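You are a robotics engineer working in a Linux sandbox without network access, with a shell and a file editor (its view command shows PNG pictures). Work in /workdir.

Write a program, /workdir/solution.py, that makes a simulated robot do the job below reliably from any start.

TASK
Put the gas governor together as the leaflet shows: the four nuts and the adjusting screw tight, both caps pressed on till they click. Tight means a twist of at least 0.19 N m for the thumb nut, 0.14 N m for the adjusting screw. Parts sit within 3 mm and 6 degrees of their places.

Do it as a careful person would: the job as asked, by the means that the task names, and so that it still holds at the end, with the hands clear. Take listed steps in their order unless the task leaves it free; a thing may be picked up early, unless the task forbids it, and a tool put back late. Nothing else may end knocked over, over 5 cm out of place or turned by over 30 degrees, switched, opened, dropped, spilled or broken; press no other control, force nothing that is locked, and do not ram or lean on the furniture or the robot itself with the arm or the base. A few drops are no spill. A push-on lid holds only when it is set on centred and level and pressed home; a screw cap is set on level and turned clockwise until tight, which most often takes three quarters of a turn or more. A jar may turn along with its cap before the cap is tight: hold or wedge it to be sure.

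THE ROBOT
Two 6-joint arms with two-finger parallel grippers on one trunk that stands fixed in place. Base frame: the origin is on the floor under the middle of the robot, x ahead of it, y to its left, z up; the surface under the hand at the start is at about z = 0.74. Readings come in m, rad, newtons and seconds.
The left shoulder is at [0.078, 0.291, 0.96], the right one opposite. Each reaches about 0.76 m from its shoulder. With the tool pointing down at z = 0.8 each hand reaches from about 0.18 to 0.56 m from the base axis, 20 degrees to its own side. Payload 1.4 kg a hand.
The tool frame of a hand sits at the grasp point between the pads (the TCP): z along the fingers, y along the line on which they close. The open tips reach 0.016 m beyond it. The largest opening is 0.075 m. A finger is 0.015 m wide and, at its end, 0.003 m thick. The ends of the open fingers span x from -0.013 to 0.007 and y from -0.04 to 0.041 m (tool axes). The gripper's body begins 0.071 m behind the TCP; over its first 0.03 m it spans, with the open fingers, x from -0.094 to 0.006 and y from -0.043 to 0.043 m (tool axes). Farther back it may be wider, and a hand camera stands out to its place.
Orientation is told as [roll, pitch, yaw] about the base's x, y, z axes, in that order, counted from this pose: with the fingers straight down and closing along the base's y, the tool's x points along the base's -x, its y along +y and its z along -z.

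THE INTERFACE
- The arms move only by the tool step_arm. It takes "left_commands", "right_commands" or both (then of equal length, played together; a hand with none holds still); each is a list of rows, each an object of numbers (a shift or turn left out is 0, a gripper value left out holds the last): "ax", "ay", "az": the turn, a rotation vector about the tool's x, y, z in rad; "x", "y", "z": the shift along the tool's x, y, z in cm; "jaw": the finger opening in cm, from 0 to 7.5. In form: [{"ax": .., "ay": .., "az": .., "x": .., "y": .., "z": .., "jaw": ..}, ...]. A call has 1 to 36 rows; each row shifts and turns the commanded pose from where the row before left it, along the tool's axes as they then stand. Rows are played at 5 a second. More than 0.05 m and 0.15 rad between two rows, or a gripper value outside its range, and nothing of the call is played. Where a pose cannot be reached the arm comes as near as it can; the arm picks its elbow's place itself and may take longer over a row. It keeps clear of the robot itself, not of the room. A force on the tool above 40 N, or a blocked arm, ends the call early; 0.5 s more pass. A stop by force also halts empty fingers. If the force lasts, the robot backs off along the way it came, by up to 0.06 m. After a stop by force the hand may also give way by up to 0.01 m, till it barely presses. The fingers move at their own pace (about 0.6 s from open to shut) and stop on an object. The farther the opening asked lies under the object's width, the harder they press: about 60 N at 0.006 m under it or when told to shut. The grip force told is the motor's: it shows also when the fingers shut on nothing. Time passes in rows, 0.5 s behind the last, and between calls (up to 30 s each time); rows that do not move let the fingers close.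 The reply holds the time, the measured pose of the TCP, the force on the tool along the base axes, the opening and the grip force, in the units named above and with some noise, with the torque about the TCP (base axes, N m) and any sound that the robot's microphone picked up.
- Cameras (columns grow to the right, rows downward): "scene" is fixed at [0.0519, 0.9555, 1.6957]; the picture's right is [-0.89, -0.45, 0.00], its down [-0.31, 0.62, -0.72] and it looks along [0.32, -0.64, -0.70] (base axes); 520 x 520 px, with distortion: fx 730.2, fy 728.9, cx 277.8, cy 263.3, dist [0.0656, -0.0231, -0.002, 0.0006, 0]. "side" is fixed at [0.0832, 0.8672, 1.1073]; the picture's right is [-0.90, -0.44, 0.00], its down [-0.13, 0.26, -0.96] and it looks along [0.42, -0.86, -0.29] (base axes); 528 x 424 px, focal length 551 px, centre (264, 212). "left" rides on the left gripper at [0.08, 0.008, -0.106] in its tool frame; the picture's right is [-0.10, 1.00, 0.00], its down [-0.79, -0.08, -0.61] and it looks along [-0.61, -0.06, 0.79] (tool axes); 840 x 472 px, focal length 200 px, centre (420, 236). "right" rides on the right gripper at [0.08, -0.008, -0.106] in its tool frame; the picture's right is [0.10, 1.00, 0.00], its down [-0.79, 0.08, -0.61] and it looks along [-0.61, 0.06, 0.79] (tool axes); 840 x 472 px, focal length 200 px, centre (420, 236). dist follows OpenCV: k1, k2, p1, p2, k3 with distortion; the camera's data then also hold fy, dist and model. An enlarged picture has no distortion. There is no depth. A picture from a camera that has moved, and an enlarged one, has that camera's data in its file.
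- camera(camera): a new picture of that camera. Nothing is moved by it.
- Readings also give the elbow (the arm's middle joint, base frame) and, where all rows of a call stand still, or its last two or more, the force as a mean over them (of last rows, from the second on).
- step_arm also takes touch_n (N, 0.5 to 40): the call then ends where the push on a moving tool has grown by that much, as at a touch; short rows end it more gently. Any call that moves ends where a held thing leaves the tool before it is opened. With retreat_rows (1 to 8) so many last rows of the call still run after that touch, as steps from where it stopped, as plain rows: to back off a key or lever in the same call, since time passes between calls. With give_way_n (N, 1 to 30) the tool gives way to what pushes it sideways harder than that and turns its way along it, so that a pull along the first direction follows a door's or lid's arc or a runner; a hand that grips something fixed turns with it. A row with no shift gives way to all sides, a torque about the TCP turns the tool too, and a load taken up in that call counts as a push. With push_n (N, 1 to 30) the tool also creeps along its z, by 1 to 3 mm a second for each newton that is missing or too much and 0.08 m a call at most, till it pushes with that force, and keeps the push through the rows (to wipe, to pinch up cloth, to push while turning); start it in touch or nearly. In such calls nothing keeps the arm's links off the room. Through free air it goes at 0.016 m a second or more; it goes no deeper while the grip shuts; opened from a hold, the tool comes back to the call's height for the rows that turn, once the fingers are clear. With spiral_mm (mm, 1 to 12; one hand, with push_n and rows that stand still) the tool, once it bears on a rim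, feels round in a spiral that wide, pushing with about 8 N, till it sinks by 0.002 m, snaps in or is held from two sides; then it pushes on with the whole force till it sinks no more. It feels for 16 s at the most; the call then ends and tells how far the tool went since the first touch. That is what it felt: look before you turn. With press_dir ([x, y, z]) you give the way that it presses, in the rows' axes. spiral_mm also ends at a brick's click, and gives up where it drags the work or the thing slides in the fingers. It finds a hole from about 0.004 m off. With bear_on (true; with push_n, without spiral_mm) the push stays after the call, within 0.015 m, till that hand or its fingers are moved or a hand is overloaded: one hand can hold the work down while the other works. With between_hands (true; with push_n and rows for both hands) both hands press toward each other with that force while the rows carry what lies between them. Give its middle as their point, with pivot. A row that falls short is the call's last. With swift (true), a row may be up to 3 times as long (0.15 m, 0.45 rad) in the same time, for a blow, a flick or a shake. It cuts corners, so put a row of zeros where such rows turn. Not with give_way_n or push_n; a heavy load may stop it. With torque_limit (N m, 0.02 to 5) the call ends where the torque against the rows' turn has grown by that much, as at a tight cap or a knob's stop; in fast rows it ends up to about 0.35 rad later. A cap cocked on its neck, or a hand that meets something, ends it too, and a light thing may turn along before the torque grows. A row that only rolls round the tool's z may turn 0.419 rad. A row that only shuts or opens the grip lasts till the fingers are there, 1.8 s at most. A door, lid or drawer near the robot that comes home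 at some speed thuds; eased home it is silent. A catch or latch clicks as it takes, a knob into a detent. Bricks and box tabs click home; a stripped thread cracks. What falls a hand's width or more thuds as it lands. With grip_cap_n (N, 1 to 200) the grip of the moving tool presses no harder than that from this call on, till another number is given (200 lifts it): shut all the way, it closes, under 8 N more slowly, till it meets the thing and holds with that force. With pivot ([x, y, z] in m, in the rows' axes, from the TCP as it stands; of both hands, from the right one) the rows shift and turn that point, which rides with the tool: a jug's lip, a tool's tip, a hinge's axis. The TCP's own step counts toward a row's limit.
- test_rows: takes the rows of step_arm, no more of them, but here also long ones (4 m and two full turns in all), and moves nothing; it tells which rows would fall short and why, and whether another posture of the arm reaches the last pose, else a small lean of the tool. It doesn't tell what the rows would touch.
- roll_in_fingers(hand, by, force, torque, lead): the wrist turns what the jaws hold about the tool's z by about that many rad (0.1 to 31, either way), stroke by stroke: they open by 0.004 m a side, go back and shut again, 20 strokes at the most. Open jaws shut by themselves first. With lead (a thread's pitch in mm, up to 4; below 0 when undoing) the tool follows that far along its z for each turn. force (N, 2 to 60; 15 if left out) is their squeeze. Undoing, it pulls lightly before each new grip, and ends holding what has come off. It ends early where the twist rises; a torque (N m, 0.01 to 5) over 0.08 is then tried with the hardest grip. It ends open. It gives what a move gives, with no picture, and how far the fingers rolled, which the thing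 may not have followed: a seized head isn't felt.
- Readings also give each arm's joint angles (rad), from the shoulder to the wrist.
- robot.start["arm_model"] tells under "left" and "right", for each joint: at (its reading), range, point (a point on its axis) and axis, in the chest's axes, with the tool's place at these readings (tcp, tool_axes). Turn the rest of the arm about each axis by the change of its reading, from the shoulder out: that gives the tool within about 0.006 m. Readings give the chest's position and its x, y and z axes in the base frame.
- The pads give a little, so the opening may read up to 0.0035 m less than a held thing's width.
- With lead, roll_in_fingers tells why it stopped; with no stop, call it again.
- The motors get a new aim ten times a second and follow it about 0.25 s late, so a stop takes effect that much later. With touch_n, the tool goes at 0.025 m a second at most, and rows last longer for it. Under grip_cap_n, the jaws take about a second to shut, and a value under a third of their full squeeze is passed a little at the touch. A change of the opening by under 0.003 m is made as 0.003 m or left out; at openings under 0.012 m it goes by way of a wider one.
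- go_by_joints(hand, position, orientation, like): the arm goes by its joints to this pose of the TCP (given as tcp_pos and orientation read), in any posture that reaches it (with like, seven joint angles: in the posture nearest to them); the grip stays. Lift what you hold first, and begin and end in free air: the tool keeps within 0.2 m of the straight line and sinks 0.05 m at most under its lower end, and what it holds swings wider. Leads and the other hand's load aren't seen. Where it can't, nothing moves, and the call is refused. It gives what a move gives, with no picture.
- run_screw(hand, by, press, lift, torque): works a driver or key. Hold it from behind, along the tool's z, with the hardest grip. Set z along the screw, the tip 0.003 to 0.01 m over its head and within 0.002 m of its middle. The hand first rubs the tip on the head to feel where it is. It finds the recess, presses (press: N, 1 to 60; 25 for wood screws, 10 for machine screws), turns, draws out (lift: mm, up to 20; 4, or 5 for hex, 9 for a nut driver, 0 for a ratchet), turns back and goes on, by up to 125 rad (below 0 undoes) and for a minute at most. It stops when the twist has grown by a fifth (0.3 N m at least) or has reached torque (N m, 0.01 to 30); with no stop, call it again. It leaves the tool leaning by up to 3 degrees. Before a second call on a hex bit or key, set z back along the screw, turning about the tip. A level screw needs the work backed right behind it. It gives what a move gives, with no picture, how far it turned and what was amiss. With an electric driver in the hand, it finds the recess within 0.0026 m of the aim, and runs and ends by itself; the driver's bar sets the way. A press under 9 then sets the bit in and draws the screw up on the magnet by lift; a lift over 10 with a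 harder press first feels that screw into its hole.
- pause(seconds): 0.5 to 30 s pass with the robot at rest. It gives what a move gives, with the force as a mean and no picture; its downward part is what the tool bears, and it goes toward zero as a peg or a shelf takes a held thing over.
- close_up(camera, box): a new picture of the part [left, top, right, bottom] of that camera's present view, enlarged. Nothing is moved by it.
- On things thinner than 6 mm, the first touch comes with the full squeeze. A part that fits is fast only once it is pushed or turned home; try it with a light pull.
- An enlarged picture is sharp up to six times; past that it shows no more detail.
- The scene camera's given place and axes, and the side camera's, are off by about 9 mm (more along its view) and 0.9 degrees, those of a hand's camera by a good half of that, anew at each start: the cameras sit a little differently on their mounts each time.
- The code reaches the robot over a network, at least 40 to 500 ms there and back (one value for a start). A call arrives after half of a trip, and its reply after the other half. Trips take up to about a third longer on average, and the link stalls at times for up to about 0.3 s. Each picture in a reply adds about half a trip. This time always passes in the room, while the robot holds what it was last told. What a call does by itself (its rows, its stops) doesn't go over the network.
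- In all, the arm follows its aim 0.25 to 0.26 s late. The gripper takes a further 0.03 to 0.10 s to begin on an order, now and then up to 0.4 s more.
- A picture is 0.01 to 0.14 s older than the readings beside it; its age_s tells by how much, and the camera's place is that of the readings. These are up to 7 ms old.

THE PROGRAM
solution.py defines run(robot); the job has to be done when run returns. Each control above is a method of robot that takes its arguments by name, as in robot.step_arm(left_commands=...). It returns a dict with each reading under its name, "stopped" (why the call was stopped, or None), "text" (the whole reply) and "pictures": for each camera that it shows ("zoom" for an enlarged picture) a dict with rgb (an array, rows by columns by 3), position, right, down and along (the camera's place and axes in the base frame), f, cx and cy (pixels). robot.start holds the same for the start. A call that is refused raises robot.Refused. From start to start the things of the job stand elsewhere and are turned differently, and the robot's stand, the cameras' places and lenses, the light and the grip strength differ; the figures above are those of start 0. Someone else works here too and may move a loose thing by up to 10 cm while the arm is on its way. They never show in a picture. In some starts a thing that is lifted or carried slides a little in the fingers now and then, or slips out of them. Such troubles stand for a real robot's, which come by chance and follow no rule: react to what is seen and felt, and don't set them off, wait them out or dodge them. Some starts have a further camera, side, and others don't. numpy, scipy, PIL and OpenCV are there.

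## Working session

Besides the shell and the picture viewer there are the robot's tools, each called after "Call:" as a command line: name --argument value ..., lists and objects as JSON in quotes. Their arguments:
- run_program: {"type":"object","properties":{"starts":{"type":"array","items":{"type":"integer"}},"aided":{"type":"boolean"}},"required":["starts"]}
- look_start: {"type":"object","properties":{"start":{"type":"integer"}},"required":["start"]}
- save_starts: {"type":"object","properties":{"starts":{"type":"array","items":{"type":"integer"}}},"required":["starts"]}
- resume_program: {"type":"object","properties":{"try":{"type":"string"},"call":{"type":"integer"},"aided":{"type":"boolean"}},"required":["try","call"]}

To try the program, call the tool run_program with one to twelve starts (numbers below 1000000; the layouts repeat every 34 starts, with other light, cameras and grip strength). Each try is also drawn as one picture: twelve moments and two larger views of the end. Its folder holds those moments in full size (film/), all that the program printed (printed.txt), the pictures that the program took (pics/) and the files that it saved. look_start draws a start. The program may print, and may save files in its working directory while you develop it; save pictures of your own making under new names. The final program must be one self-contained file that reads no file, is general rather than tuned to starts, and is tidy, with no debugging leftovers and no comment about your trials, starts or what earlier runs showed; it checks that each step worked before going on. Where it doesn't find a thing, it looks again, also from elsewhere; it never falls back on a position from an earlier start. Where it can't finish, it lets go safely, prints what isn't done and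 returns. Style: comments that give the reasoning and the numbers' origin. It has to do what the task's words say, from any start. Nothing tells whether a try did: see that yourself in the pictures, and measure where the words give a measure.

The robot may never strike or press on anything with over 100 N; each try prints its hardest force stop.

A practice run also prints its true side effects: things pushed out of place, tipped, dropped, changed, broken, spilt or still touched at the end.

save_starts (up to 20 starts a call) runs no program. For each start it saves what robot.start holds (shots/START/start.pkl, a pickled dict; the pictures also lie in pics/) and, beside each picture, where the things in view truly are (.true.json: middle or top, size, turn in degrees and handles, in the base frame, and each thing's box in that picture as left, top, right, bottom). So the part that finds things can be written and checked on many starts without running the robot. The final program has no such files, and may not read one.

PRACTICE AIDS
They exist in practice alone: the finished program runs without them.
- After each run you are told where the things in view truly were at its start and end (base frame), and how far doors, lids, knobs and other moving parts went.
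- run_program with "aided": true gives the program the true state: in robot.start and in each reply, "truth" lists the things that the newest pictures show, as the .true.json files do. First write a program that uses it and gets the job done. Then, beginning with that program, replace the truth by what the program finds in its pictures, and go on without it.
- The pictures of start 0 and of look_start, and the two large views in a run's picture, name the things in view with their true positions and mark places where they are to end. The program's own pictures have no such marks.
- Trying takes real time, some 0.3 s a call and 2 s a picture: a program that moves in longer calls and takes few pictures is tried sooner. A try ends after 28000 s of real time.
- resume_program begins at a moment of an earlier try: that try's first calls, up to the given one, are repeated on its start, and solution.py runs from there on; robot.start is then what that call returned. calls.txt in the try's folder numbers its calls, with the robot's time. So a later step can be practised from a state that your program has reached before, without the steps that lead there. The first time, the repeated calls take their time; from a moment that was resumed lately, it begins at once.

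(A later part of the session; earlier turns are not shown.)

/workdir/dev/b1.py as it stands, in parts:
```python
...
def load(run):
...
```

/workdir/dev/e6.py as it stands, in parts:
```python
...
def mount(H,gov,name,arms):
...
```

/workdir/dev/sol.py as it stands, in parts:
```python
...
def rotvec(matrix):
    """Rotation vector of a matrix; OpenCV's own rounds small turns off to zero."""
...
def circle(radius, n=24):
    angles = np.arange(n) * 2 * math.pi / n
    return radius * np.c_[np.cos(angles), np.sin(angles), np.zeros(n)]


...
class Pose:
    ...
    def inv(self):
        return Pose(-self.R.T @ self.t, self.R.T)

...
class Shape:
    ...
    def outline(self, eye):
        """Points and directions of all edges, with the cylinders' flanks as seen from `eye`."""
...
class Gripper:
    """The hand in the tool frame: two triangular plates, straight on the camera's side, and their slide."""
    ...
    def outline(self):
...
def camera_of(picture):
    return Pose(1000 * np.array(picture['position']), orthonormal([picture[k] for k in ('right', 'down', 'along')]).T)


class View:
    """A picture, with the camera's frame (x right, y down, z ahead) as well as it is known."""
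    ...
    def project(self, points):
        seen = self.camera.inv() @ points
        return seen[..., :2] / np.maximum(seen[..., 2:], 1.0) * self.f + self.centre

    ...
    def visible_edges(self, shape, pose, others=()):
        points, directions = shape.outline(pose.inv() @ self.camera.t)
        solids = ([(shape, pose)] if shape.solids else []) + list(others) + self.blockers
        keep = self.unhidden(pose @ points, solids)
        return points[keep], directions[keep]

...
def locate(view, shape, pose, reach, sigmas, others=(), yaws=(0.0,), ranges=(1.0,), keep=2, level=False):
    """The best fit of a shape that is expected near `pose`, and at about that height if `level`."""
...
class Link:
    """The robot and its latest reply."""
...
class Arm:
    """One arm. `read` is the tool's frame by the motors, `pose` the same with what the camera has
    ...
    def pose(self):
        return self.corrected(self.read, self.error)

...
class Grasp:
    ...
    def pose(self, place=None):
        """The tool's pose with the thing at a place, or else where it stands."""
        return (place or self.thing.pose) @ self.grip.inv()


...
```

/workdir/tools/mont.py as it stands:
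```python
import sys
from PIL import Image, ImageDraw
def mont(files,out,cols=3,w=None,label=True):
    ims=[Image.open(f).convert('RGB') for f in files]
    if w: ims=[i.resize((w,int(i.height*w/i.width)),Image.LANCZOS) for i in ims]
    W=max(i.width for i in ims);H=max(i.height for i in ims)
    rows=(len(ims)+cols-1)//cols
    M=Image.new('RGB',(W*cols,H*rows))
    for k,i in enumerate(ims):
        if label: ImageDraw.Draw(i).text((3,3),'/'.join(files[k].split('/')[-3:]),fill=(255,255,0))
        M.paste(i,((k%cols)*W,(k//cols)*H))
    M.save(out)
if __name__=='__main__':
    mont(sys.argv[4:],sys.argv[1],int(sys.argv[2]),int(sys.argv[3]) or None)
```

```bash
cd /workdir && cat src/40_arm.py
```

```text
# ---------------------------------------------------------------- the arms
# Link lengths and joint ranges are those of robot.start['arm_model']. The angles used here are the
# same for both arms: bearing, shoulder, elbow, wrist pitch, wrist yaw and roll.

SHOULDER = (20.0, 960.0)  # out from the arm's upright axis, and height
UPPER_ARM, FOREARM, FOREARM_RISE, WRIST = 264.0, 252.2, 0.2402, 74.0
HAND = np.array([44.0, 0.0, 166.3])  # from the wrist's centre to the TCP, in the tool frame
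LOWEST = np.array([-1.6, -1.536, FOREARM_RISE + 0.3, -1.536, -1.536, -2.059])
HIGHEST = np.array([1.6, 2.059, 3.054, 1.536, 1.536, 2.059])
BEND = 0.55  # with the elbow straighter than this, a mm of reach takes so much angle that the arm hunts
USUAL = np.array([0.0, 0.5, 1.6, 1.0, 0.0, 0.0])


def forward(angles, base):
    bearing, shoulder, elbow, pitch, yaw, roll = angles
    slope, hang = shoulder + elbow - math.pi / 2 - FOREARM_RISE, shoulder + elbow + pitch - math.pi
    out = SHOULDER[0] + UPPER_ARM * math.sin(shoulder) + FOREARM * math.cos(slope) - WRIST * math.sin(hang)
    z = SHOULDER[1] + UPPER_ARM * math.cos(shoulder) - FOREARM * math.sin(slope) - WRIST * math.cos(hang)
    axes = about_z(bearing) @ rotation([0, hang, 0]) @ rotation([yaw, 0, 0]) @ pointing_down(roll)
    return Pose(axes @ HAND + [base[0] + out * math.cos(bearing), base[1] + out * math.sin(bearing), z], axes)


def inverse(pose, base):
    """The angles for a pose. Beyond reach the elbow comes out overstretched, below its range."""
    x, y, z = pose.t - pose.R @ HAND - [*base, 0]
    bearing = math.atan2(y, x)
    axes = about_z(-bearing) @ pose.R
    hang = math.atan2(-axes[0, 2], -axes[2, 2])
    out, up = math.hypot(x, y) + WRIST * math.sin(hang) - SHOULDER[0], z + WRIST * math.cos(hang) - SHOULDER[1]
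    cosine = (out ** 2 + up ** 2 - UPPER_ARM ** 2 - FOREARM ** 2) / (2 * UPPER_ARM * FOREARM)
    bend = math.acos(max(cosine, -1)) if cosine < 1 else 1 - cosine
    shoulder = math.atan2(out, up) - math.atan2(FOREARM * math.sin(bend), UPPER_ARM + FOREARM * math.cos(bend))
    elbow = bend + FOREARM_RISE
    return np.array([bearing, shoulder, elbow, hang + math.pi - shoulder - elbow,
                     math.asin(np.clip(axes[1, 2], -1, 1)), math.atan2(-axes[1, 0], axes[1, 1])])


class Link:
    """The robot and its latest reply."""

    def __init__(self, robot):
        self.robot, self.reply, self.rested = robot, robot.start, True
        self.heard = ''  # the sounds since this was last cleared

    def call(self, control, **arguments):
        try:
            self.reply = getattr(self.robot, control)(**arguments)
        except self.robot.Refused as refusal:
            raise Trouble(f'a move was refused ({refusal})') from refusal
        self.rested = control == 'pause'
        self.heard += ''.join(line for line in self.reply['text'].splitlines() if line.startswith('heard'))
        return self.reply

    def rest(self):
        """Pictures are a little older than the readings, so the two agree only once the arms are still."""
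        if not self.rested:
            self.call('pause', seconds=0.5)


class Arm:
    """One arm. `read` is the tool's frame by the motors, `pose` the same with what the camera has
    taught about their error. All moves are given in the corrected terms."""

    # The error has an offset and a gain for each joint, a shift, and a turn of the camera about the
    # TCP. These are their likely sizes: the task tells of 2 to 6 degrees, most of it in the wrist.
    DOUBT = np.r_[0.012, 0.015, 0.015, 0.05, 0.04, 0.07, [0.012] * 6, [12.0] * 3, [0.007] * 3]

    def __init__(self, link, name):
        self.link, self.name = link, name
        self.side = 1 if name == 'left' else -1
        self.base = BASES[name]
        picture = link.robot.start['pictures'][name]
        self.mount = self.read.inv() @ camera_of(picture)
        self.lens = {key: picture[key] for key in ('f', 'cx', 'cy')}
        self.error = np.zeros(len(self.DOUBT))
        self.grasp = None  # how the fingers hold a thing, if they do

    # readings

    def reading(self, key):
        return np.array(self.link.reply[f'{self.name}_{key}'])

    @property
    def read(self):
        roll, pitch, yaw = self.reading('orientation')
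        turn = about_z(yaw) @ rotation([0, pitch, 0]) @ rotation([roll, 0, 0])
        return Pose(1000 * self.reading('tcp_pos'), turn @ pointing_down(0))

    @property
    def opening(self):
        return 1000 * float(self.reading('opening'))

    @property
    def pose(self):
        return self.corrected(self.read, self.error)

    @property
    def held(self):
        return self.grasp and self.grasp.thing

    # kinematics

    def corrected(self, read, error):
        angles = inverse(read, self.base)
        true = forward(angles + error[:6] + error[6:12] * (angles - USUAL), self.base)
        return (true @ forward(angles, self.base).inv() @ read).moved(error[12:15])

    def camera(self, read, error):
        return self.corrected(read, error) @ Pose(R=rotation(error[15:])) @ self.mount

    def angles(self, pose):
        """What the motors read when the tool truly has this pose."""
        true = inverse(pose.moved(-self.error[12:15]), self.base)
        return USUAL + (true - USUAL - self.error[:6]) / (1 + self.error[6:12])

    def as_read(self, pose):
        return forward(self.angles(pose), self.base)

    def margin(self, pose):
        """How far (rad) the joints stay from their limits; negative if the pose is out of reach."""
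        angles = self.angles(pose)
        return min((angles - LOWEST).min(), (HIGHEST - angles).min())

    def bend(self, pose):
        return self.angles(pose)[2] - FOREARM_RISE

    def bearing(self, point):
        return math.atan2(point[1] - self.base[1], point[0] - self.base[0])

    def distance(self, point):
        return math.hypot(point[0] - self.base[0], point[1] - self.base[1])

    def drawn_in(self, pose):
        """The pose, brought as much nearer to the arm's base as it takes to reach it."""
        inward = 4 * unit([*(self.base - pose.t[:2]), 0])
        while self.distance(pose.t) > 280:
            angles = self.angles(pose)
            if angles[2] > LOWEST[2] + 0.04 and angles[3] < HIGHEST[3] - 0.035:
                break
            pose = pose.moved(inward)
        return pose

    # moves

    def play(self, steps, opening=None, origin=None, **options):
        """Runs through readings in turn, a row for each; a number among them is an opening for the jaws.
        Rows add to the last command, so starting from the present reading makes up for any lag. Where
        the hand is held fast that would build up force, and the last command is given as `origin`."""
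        rows, last = [], origin or self.read
        for step in steps:
            if isinstance(step, Pose):
                change, last = last.inv() @ step, step
                rows.append(dict(zip(('x', 'y', 'z', 'ax', 'ay', 'az'),
                                     map(float, [*change.t / 10, *rotvec(change.R)]))))
            else:
                rows.append({'jaw': float(step) / 10})
        if opening is not None:
            rows[0]['jaw'] = float(np.clip(opening, 0, 75)) / 10
        for first in range(0, len(rows), 36):
            reply = self.link.call('step_arm', **{f'{self.name}_commands': rows[first:first + 36]}, **options)
            if reply['stopped']:
                break
        return reply

    def between(self, start, end, stride):
        """Poses on the straight line to `end`, at most `stride` mm apart. The tool turns as it would if
        the joints went evenly, which takes the roll the way round that its range allows."""
        first, shift = inverse(start, self.base), end.t - start.t
        change = inverse(end, self.base) - first
        # The three pitch joints turn the tool by their sum; a row may turn 0.15 rad.
        turn = abs(change[0]) + math.hypot(change[1:4].sum(), change[4]) + abs(change[5])
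        n = max(1, math.ceil(max(np.linalg.norm(shift), max(turn, abs(change[2])) * 30 / 0.14) / stride))
        return [Pose(start.t + shift * k / n, forward(first + change * k / n, self.base).R) for k in range(1, n + 1)]

    def line(self, pose, stride=30.0, **options):
        return self.play(self.between(self.read, self.as_read(pose), stride), **options)

    def settle(self, pose, within=0.5, **options):
        """The soft joints stop short by some mm, so the rest of the way is asked for again."""
        for _ in range(4):
            reply = self.line(pose, **options)
            miss = self.pose.inv() @ pose
            if reply['stopped'] or np.linalg.norm(miss.t) < within and np.linalg.norm(rotvec(miss.R)) < within / 60:
                break
        return reply

    def jaws(self, opening, **options):
        return self.play([opening], **options)

    # pictures

    def look(self, point=None, span=None):
        """A picture from the hand's camera: all of it, or enlarged to show `span` mm round a point."""
        self.link.rest()
        camera = self.camera(self.read, self.error)
        if point is None:
            picture = self.link.robot.camera(camera=self.name)['pictures'][self.name]
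        else:
            seen = camera.inv() @ point
            depth = max(seen[2], 30.0)
            middle = np.array([self.lens['cx'], self.lens['cy']])
            zoom = np.clip(middle[1] * depth / (self.lens['f'] * span), 1.1, 6.0)
            half = np.floor(middle / zoom)
            centre = np.round(np.clip(seen[:2] / depth * self.lens['f'] + middle, half, 2 * middle - half))
            box = [int(v) for v in (*(centre - half), *(centre + half))]
            picture = self.link.robot.close_up(camera=self.name, box=box)['pictures']['zoom']
        load = [(self.held.shape, self.pose @ self.grasp.grip)] if self.grasp else []
        return View(picture, camera, [(Gripper(self.opening), self.pose)] + load)

    def aimed(self, place, target, twist=0.0):
        """The tool's pose with its camera at `place` and a free view of `target`. The fingers begin 31
        degrees off the tool's z, so the tool leans until the target is at most 22 degrees off it."""
        sight = unit(target - place)
        bearing = self.bearing(place)
        axes = pointing_down(bearing + np.clip(wrap(math.atan2(sight[1], sight[0]) + twist - bearing), -1.7, 1.7))
        axes = rotation(unit(np.cross(-UP, sight)) * max(0.0, math.acos(-sight[2]) - 0.38)) @ axes
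        return Pose(place - axes @ self.mount.t, axes)

    def calibrate_mount(self):
        """The camera sits some 5 mm off its given place. The outline of the fingers tells where."""
        for opening in (50, 65, 35):
            self.jaws(opening)
            view = self.look(self.pose @ [0, 0, -5], 45)
            view.blockers = []
            fit = locate(view, Gripper(self.opening).outline(), self.pose, 16, [6, 6, 6, 0.01, 0.002, 0.01],
                         ranges=np.arange(0.91, 1.1, 0.015), keep=3)
            if fit.support > 0.6:
                self.mount = fit.pose.inv() @ view.camera
                return
        raise Trouble(f'the {self.name} camera does not show its fingers')

    def calibrate(self, sightings, landmark, fixed):
        """Fits the error to sightings (reading, pose in the camera's frame) of a thing that stands level
        on the bench. Its place is fitted too unless it is `fixed`, and is returned."""
        def place(x):
            return landmark if fixed else standing(landmark.t[:2] + 100 * x[-3:-1], landmark.yaw + x[-1])

        def misses(x):
            # Whatever the joints' errors, the task puts the fingertips only some mm from their reading.
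            usual = forward(USUAL, self.base)
            rows = [np.r_[x[:12], (self.corrected(usual, x[:-3] * self.DOUBT).t - usual.t) / 6, x[15:]]]
            for read, seen in sightings:
                miss = self.camera(read, x[:-3] * self.DOUBT).inv() @ place(x) @ seen.inv()
                rows.append(np.r_[miss.t / 0.9, rotvec(miss.R) / 0.003])  # the play of the joints
            return np.concatenate(rows)
        x = least_squares(misses, np.r_[self.error / self.DOUBT, 0, 0, 0], method='lm', ftol=1e-3).x
        self.error = x[:-3] * self.DOUBT
        return place(x), abs(misses(x)[len(x):]).reshape(-1, 6).max(1)
```

```bash
cd /workdir && ls runs/071_start198/pics; cd runs/071_start198/pics; python3 /workdir/tools/mont.py /tmp/m.png 2 700 $(ls *.png | grep -v scene | grep -v side | tail -6)
```

```text
000_left.json
000_left.png
000_right.json
000_right.png
000_scene.json
000_scene.png
000_side.json
000_side.png
004_zoom.json
004_zoom.png
009_zoom.json
009_zoom.png
013_zoom.json
013_zoom.png
016_zoom.json
016_zoom.png
```

View /tmp/m.png

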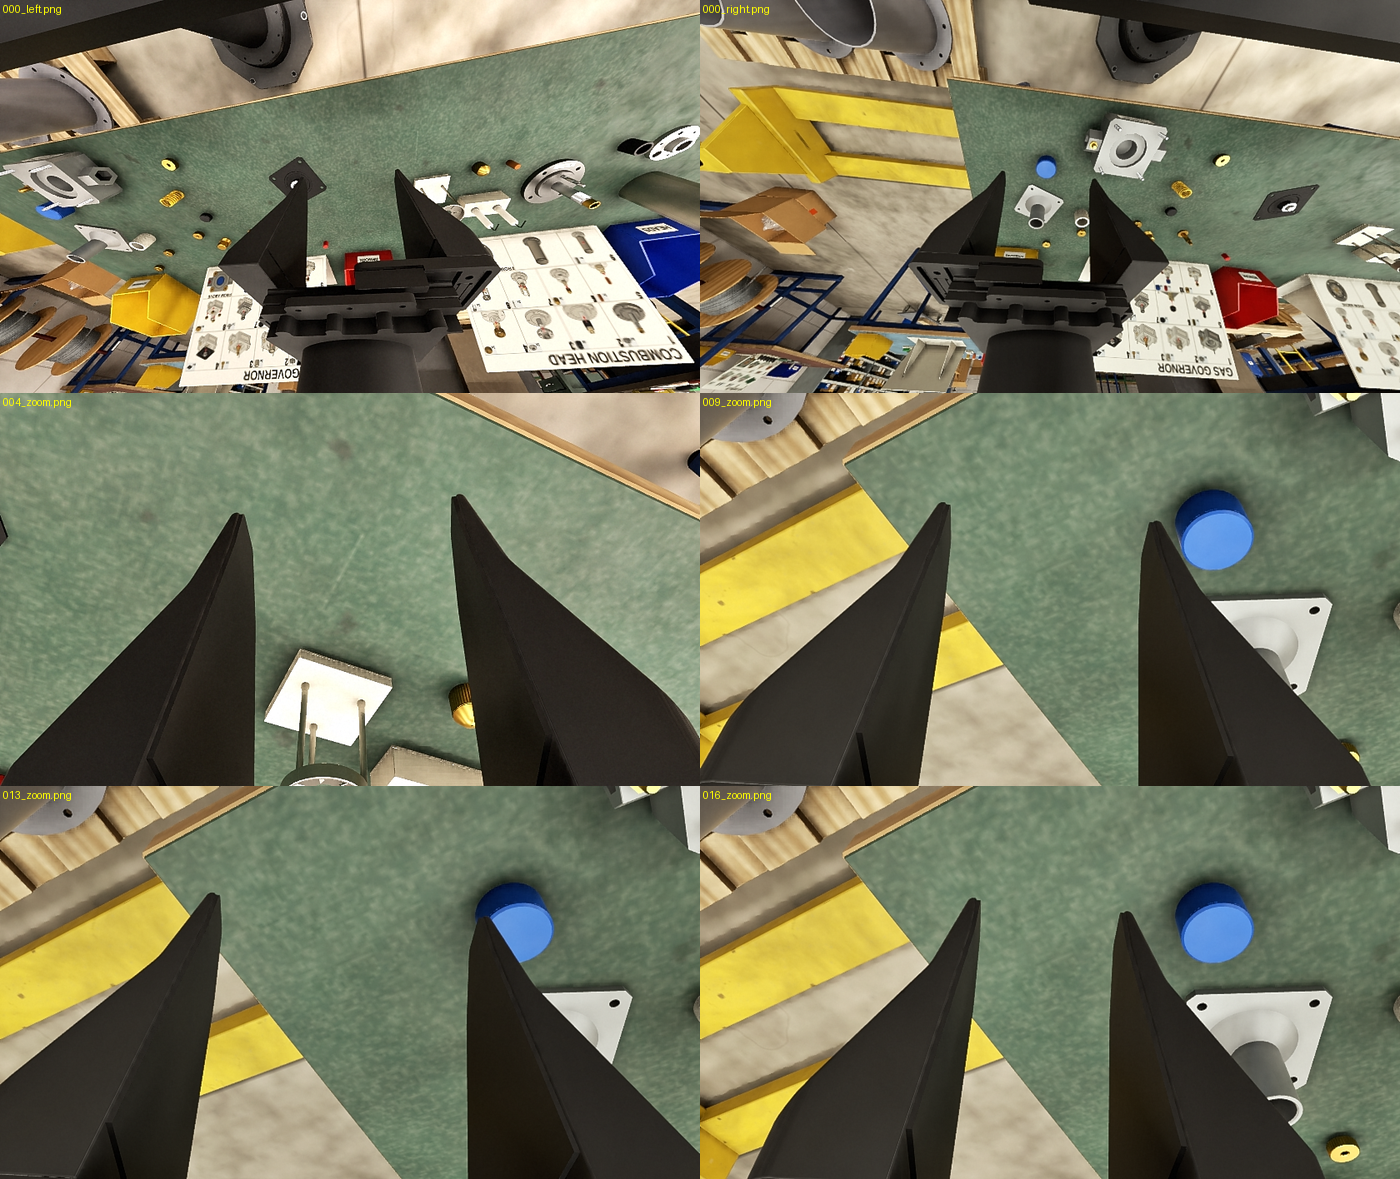

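Call:
save_starts --starts '[198]'

```text
shots/198: start.pkl, pics/000_scene.true.json, pics/000_right.true.json, pics/000_left.true.json, pics/000_side.true.json
```

```bash
cd /workdir && cat runs/071_start198/pics/009_zoom.json; sed -n '/^class Gripper/,/^class \|^def /p' src/20_shapes.py; cat dev/dbg.py | head -60; cat dev/main.py
```

```text
{"position": [0.1795, -0.3915, 1.0574], "right": [0.4782, 0.8783, 0.0001], "down": [0.696, -0.3791, 0.6097], "along": [0.5355, -0.2915, -0.7926], "f": 684.0, "cx": 423.4, "cy": 232.6, "age_s": 0.075}class Gripper:
    """The hand in the tool frame: two triangular plates, straight on the camera's side, and their slide."""

    TIP = 16.0
    THICKNESS = [0, 27, 61, 70], [2.7, 7.6, 20.6, 23]  # of a finger, by the height over its tip
    BACK = [0, 21, 46, 58, 66], [6.5, 22.4, 46.4, 64, 94]  # how far it reaches along -x there
    size, height = 86.0, -100.0  # a ball of this radius, half that far up, holds all that the camera sees of it

    def __init__(self, opening):
        self.half = opening / 2

    def outline(self):
        drawn = Shape(45, 0)
        for side in (1, -1):
            outer = [(6, 2.64, 15), (5.74, 7.61, -11.5), (7.1, 20.6, -45)]
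            inner = [(5, 0.19, 16), (-6.45, 0.17, 16), (-22.4, 0.18, -5), (-46.4, 2.15, -30)]
            apex = [(5.5, 1.0, 15.6), (5.5, 2.0, 15.6)]
            for chain, spacing in ((outer, 2.0), (inner, 2.5), (apex, 0.25)):
                points = [(x, side * (self.half + y), z) for x, y, z in chain]
                    drawn.line(a, b, spacing)
        return drawn

    def contains(self, points, margin=0.6):
        x, out, up = points[..., 0], abs(points[..., 1]) - self.half, self.TIP - points[..., 2]
        finger = ((up > -margin) & (out > 0.4 - margin) & (out < np.interp(up, *self.THICKNESS) + margin)
                  & (x < 6.3 + margin) & (x > -np.interp(up, *self.BACK) - margin))
        return finger | (up > 69 - margin) & (out < max(23, 45 - self.half) + margin) & (x < 8 + margin)

    def hull(self):
        """Points on the fingers, the slide, the wrist and the camera with its rod."""
        points = []
        for up in (0, 5, 10, 16, 23, 31, 40, 49, 58, 66):
            back, thickness = np.interp(up, *self.BACK), np.interp(up, *self.THICKNESS)
            points += [(x, side * (self.half + out), self.TIP - up) for side in (1, -1) for out in (0, thickness)
                       for x in np.linspace(-back, 6, int(back / 12) + 3)]
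        points += [(x, y, -68) for x in np.linspace(-94, 8, 8) for y in np.linspace(-48, 48, 7)]
        points += [(-44 + 50 * math.cos(a), 50 * math.sin(a), z) for a in np.arange(8) * math.pi / 4
                   for z in (-110, -170)]
        points += [(x, y, -112 + z) for x, z in ((20, 10), (45, 10), (65, 0), (76, 16), (87, 23), (98, 12), (109, 0))
                   for y in (-26, -9, 9, 26)]
        return np.array(points, float)

    def blocks(self):
        """The convex pieces that hide the view from the hand's camera: each finger, and all behind them."""
        points = self.hull()
        fingers = points[points[:, 2] > -60]
        slide = [(x, y, z) for x, z in ((8, -52), (-100, -48), (-100, -150), (8, -130)) for y in (-62, 62)]
        return fingers[fingers[:, 1] > 0], fingers[fingers[:, 1] < 0], np.array(slide, float)


# Two corners of the beam that carries the arms, and the arms' upright axes on it. It may overhang the bench.
BEAM = np.array([[-60.0, -440.0, 798.0], [160.0, 440.0, 858.0]])
BASES = {'left': np.array([60.0, 300.0]), 'right': np.array([60.0, -300.0])}


def off_robot(points):
import pickle as _pk, time as _time, os as _os, traceback as _tb
from PIL import Image as _Im
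np.set_printoptions(precision=2,suppress=True,linewidth=170,floatmode='fixed')
NAMES={'governor body':'body','governor cover':'cover'}
def overlay(view,items):
    im=view.rgb.copy()
    for shape,pose,*others in items:
        pts,_=view.visible_edges(shape,pose,others[0] if others else ())
        for u,w in view.project(pose@pts):
            if abs(u)<3000 and abs(w)<3000: cv2.circle(im,(int(round(u*8)),int(round(w*8))),9,(255,0,255),-1,cv2.LINE_AA,3)
    return im
_N=[0];_LOG=[None];_T={};_H=[None]
def say(*a):
    if _LOG[0] is None: _LOG[0]=open('log.txt','w',buffering=1)
    print(*a,file=_LOG[0])
def log(tag,name,fit,delta,view=None,items=()):
    _N[0]+=1
    say('#%d'%_N[0],tag,name,'%.2f/%d'%(fit.support,fit.shown),delta)
    if view is not None:
        _os.makedirs('dbg',exist_ok=True)
        _Im.fromarray(overlay(view,items)).save('dbg/%03d.jpg'%_N[0],quality=80)
def rd(a,tag=''):
    r=a.link.reply
    say('t%.0f'%r['time_s'],a.name[0],tag,'p',a.pose.t,'F',a.reading('wrist_force'),'w%.1f g%.0f'%(a.opening,a.reading('grasp_force')),(r['stopped'] or '')[:60])
_call=Link.call
def _logged(self,control,**a):
    r=_call(self,control,**a)
    for l in r['text'].split('\n'):
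        if not l.startswith(('time_s','left','right','chest','stopped')) and l.strip() and 'mean' not in l: say('  >> t%.0f'%r['time_s'],l[:200])
    if r['stopped'] and 'changed by as much' not in r['stopped']: say('  STOP t%.0f'%r['time_s'],r['stopped'][:200])
    return r
Link.call=_logged
def truth_now(H):
    if 'truth' not in H.link.robot.start: return []
    T=H.link.robot.camera(camera=(H.active or H.arms[0]).name)['truth']
    return [dict(t,name=NAMES.get(t['name'],t['name'])) for t in T]
def check(H,step):
    T=truth_now(H);b=[t for t in T if t['name']=='body'] or [t for t in T if t['name']=='cover']
    if not b: return
    b=b[0];P=standing(np.array(b['centre'][:2])*1000,math.radians(b['yaw']))
    c=[(P.inv()@[*np.array(t['centre'][:2])*1000,1000*t['foot_top_z'][0]],t) for t in T if t['name']==step.name]
    if not c: return say('TRUE',step.name,'hidden')
    p,t=min(c,key=lambda c:np.linalg.norm(c[0][:2]-step.at))
    say('TRUE',step.name,np.round(p-[*step.at,0]),'seat',step.seat,'tilt',t['tilt'],'rel %.0f'%math.degrees(wrap(math.radians(t['yaw']-b['yaw']))),'body',P.t[:2],b['yaw'])
def check_survey(H):
    say('surveyed',H.link.reply['time_s'],[(t.name,t.pose and np.round(t.pose.t[:2]).tolist()) for t in H.bench.things])
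def dump(H):
    link=H.link;_os.makedirs('state',exist_ok=True)
    st=dict(arms=[(a.mount.t,a.mount.R,a.error,a.lens) for a in H.arms],things=[(t.name,t.pose and (t.pose.t,t.pose.R)) for t in H.bench.things],
        maps=(H.bench.on_mat.astype('f2'),H.bench.unblocked.astype('f2')),active=H.active and H.active.name,steps=[(s.placed,s.turned) for s in H.steps],t=link.reply['time_s'])
    _pk.dump(st,open('state/%04d.pkl'%link.reply['time_s'],'wb'))
def restore(robot):
    import zlib,base64
    D=_pk.loads(zlib.decompress(base64.b64decode(STATES[min(STATES,key=lambda t:abs(t-robot.start['time_s']))])))
    H=Assembler.__new__(Assembler);H.link=Link(robot);H.bench=Bench();H.reserved=[];H.arms=[]
    for name,(t,R,e,lens) in zip(('left','right'),D['arms']):
        a=Arm.__new__(Arm);a.link,a.name,a.side=H.link,name,1 if name=='left' else -1
        a.base=np.array([60.,300.*a.side]);a.mount=Pose(t,R);a.error=np.array(e);a.lens=lens;a.grasp=None;H.arms.append(a)
    H.active={'left':H.arms[0],'right':H.arms[1],None:None}[D['active']]
    H.bench.things=[Thing(n,p and Pose(*p)) for n,p in D['things']];b=H.bench.body=[t for t in H.bench.things if t.name=='body'][0]
def run(robot):
    t0=_time.time();H=Assembler(robot)
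    try: H.assemble();say('DONE',H.link.reply['time_s'],'real',round(_time.time()-t0))
    except Exception as e:
        say('FAILED',repr(e),H.link.reply['time_s'],'real',round(_time.time()-t0));say(_tb.format_exc()[-900:])
    H.leave()
```

```bash
cd /workdir/dev && cat > q22.py <<'EOF'
import sys,json,pickle
from sol import *
from PIL import Image
np.set_printoptions(precision=3,suppress=True,linewidth=170)
st=pickle.load(open('../shots/198/start.pkl','rb'))
class R: start=st
arm=Arm(Link(R),'right')
ims=[]
for n,op in (('009',50),('013',65),('016',35)):
    p=json.load(open(f'../runs/071_start198/pics/{n}_zoom.json'));p['rgb']=np.array(Image.open(f'../runs/071_start198/pics/{n}_zoom.png').convert('RGB'))
    cam=camera_of(p);pose=cam@arm.mount.inv()
    for reach,sig,rg in ((16,[6,6,6,.01,.002,.01],np.arange(.91,1.1,.015)),(30,[6,6,6,.01,.002,.01],np.arange(.85,1.16,.015)),(30,[6,6,6,.03,.002,.03],np.arange(.85,1.16,.015)),(30,[6,6,6,.03,.03,.03],np.arange(.85,1.16,.015))):
        v=View(p,cam);sh=Gripper(op).outline()
        fit=locate(v,sh,pose,reach,sig,ranges=rg,keep=3)
        d=pose.inv()@fit.pose
        print(n,reach,sig,'%.2f'%fit.support,d.t,np.degrees(rotvec(d.R)))
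        if reach==16 or sig[4]>.01:
            im=p['rgb'].copy()
            for u,w in v.project(fit.pose@v.visible_edges(sh,fit.pose)[0]): cv2.circle(im,(int(u),int(w)),1,(255,0,255),-1)
            ims.append(im)
Image.fromarray(np.vstack([np.hstack(ims[i:i+2]) for i in (0,2,4)])).save('/tmp/m.png')
EOF
python3 q22.py
```

```text
009 16 [6, 6, 6, 0.01, 0.002, 0.01] 0.57 [ 1.037 -0.532  1.972] [0.083 0.14  0.293]
009 30 [6, 6, 6, 0.01, 0.002, 0.01] 0.57 [ 1.037 -0.532  1.972] [0.083 0.14  0.293]
009 30 [6, 6, 6, 0.03, 0.002, 0.03] 0.57 [ 1.044 -0.516  1.969] [0.11  0.14  0.338]
009 30 [6, 6, 6, 0.03, 0.03, 0.03] 0.92 [ 1.493 -0.651  2.089] [-0.136  1.418  0.001]
013 16 [6, 6, 6, 0.01, 0.002, 0.01] 0.51 [ 0.986 -0.588  2.054] [0.013 0.102 0.177]
013 30 [6, 6, 6, 0.01, 0.002, 0.01] 0.51 [ 0.986 -0.588  2.054] [0.013 0.102 0.177]
013 30 [6, 6, 6, 0.03, 0.002, 0.03] 0.52 [ 1.256 -0.713  2.287] [-0.425  0.173 -0.069]
013 30 [6, 6, 6, 0.03, 0.03, 0.03] 0.93 [ 1.497 -0.634  2.046] [-0.098  1.428  0.061]
016 16 [6, 6, 6, 0.01, 0.002, 0.01] 0.57 [ 0.912 -0.573  2.12 ] [-0.025  0.121  0.213]
016 30 [6, 6, 6, 0.01, 0.002, 0.01] 0.57 [ 0.912 -0.573  2.12 ] [-0.025  0.121  0.213]
016 30 [6, 6, 6, 0.03, 0.002, 0.03] 0.57 [ 0.904 -0.576  2.111] [-0.04   0.118  0.209]
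016 30 [6, 6, 6, 0.03, 0.03, 0.03] 0.90 [ 1.445 -0.649  2.244] [-0.154  1.39   0.003]
```

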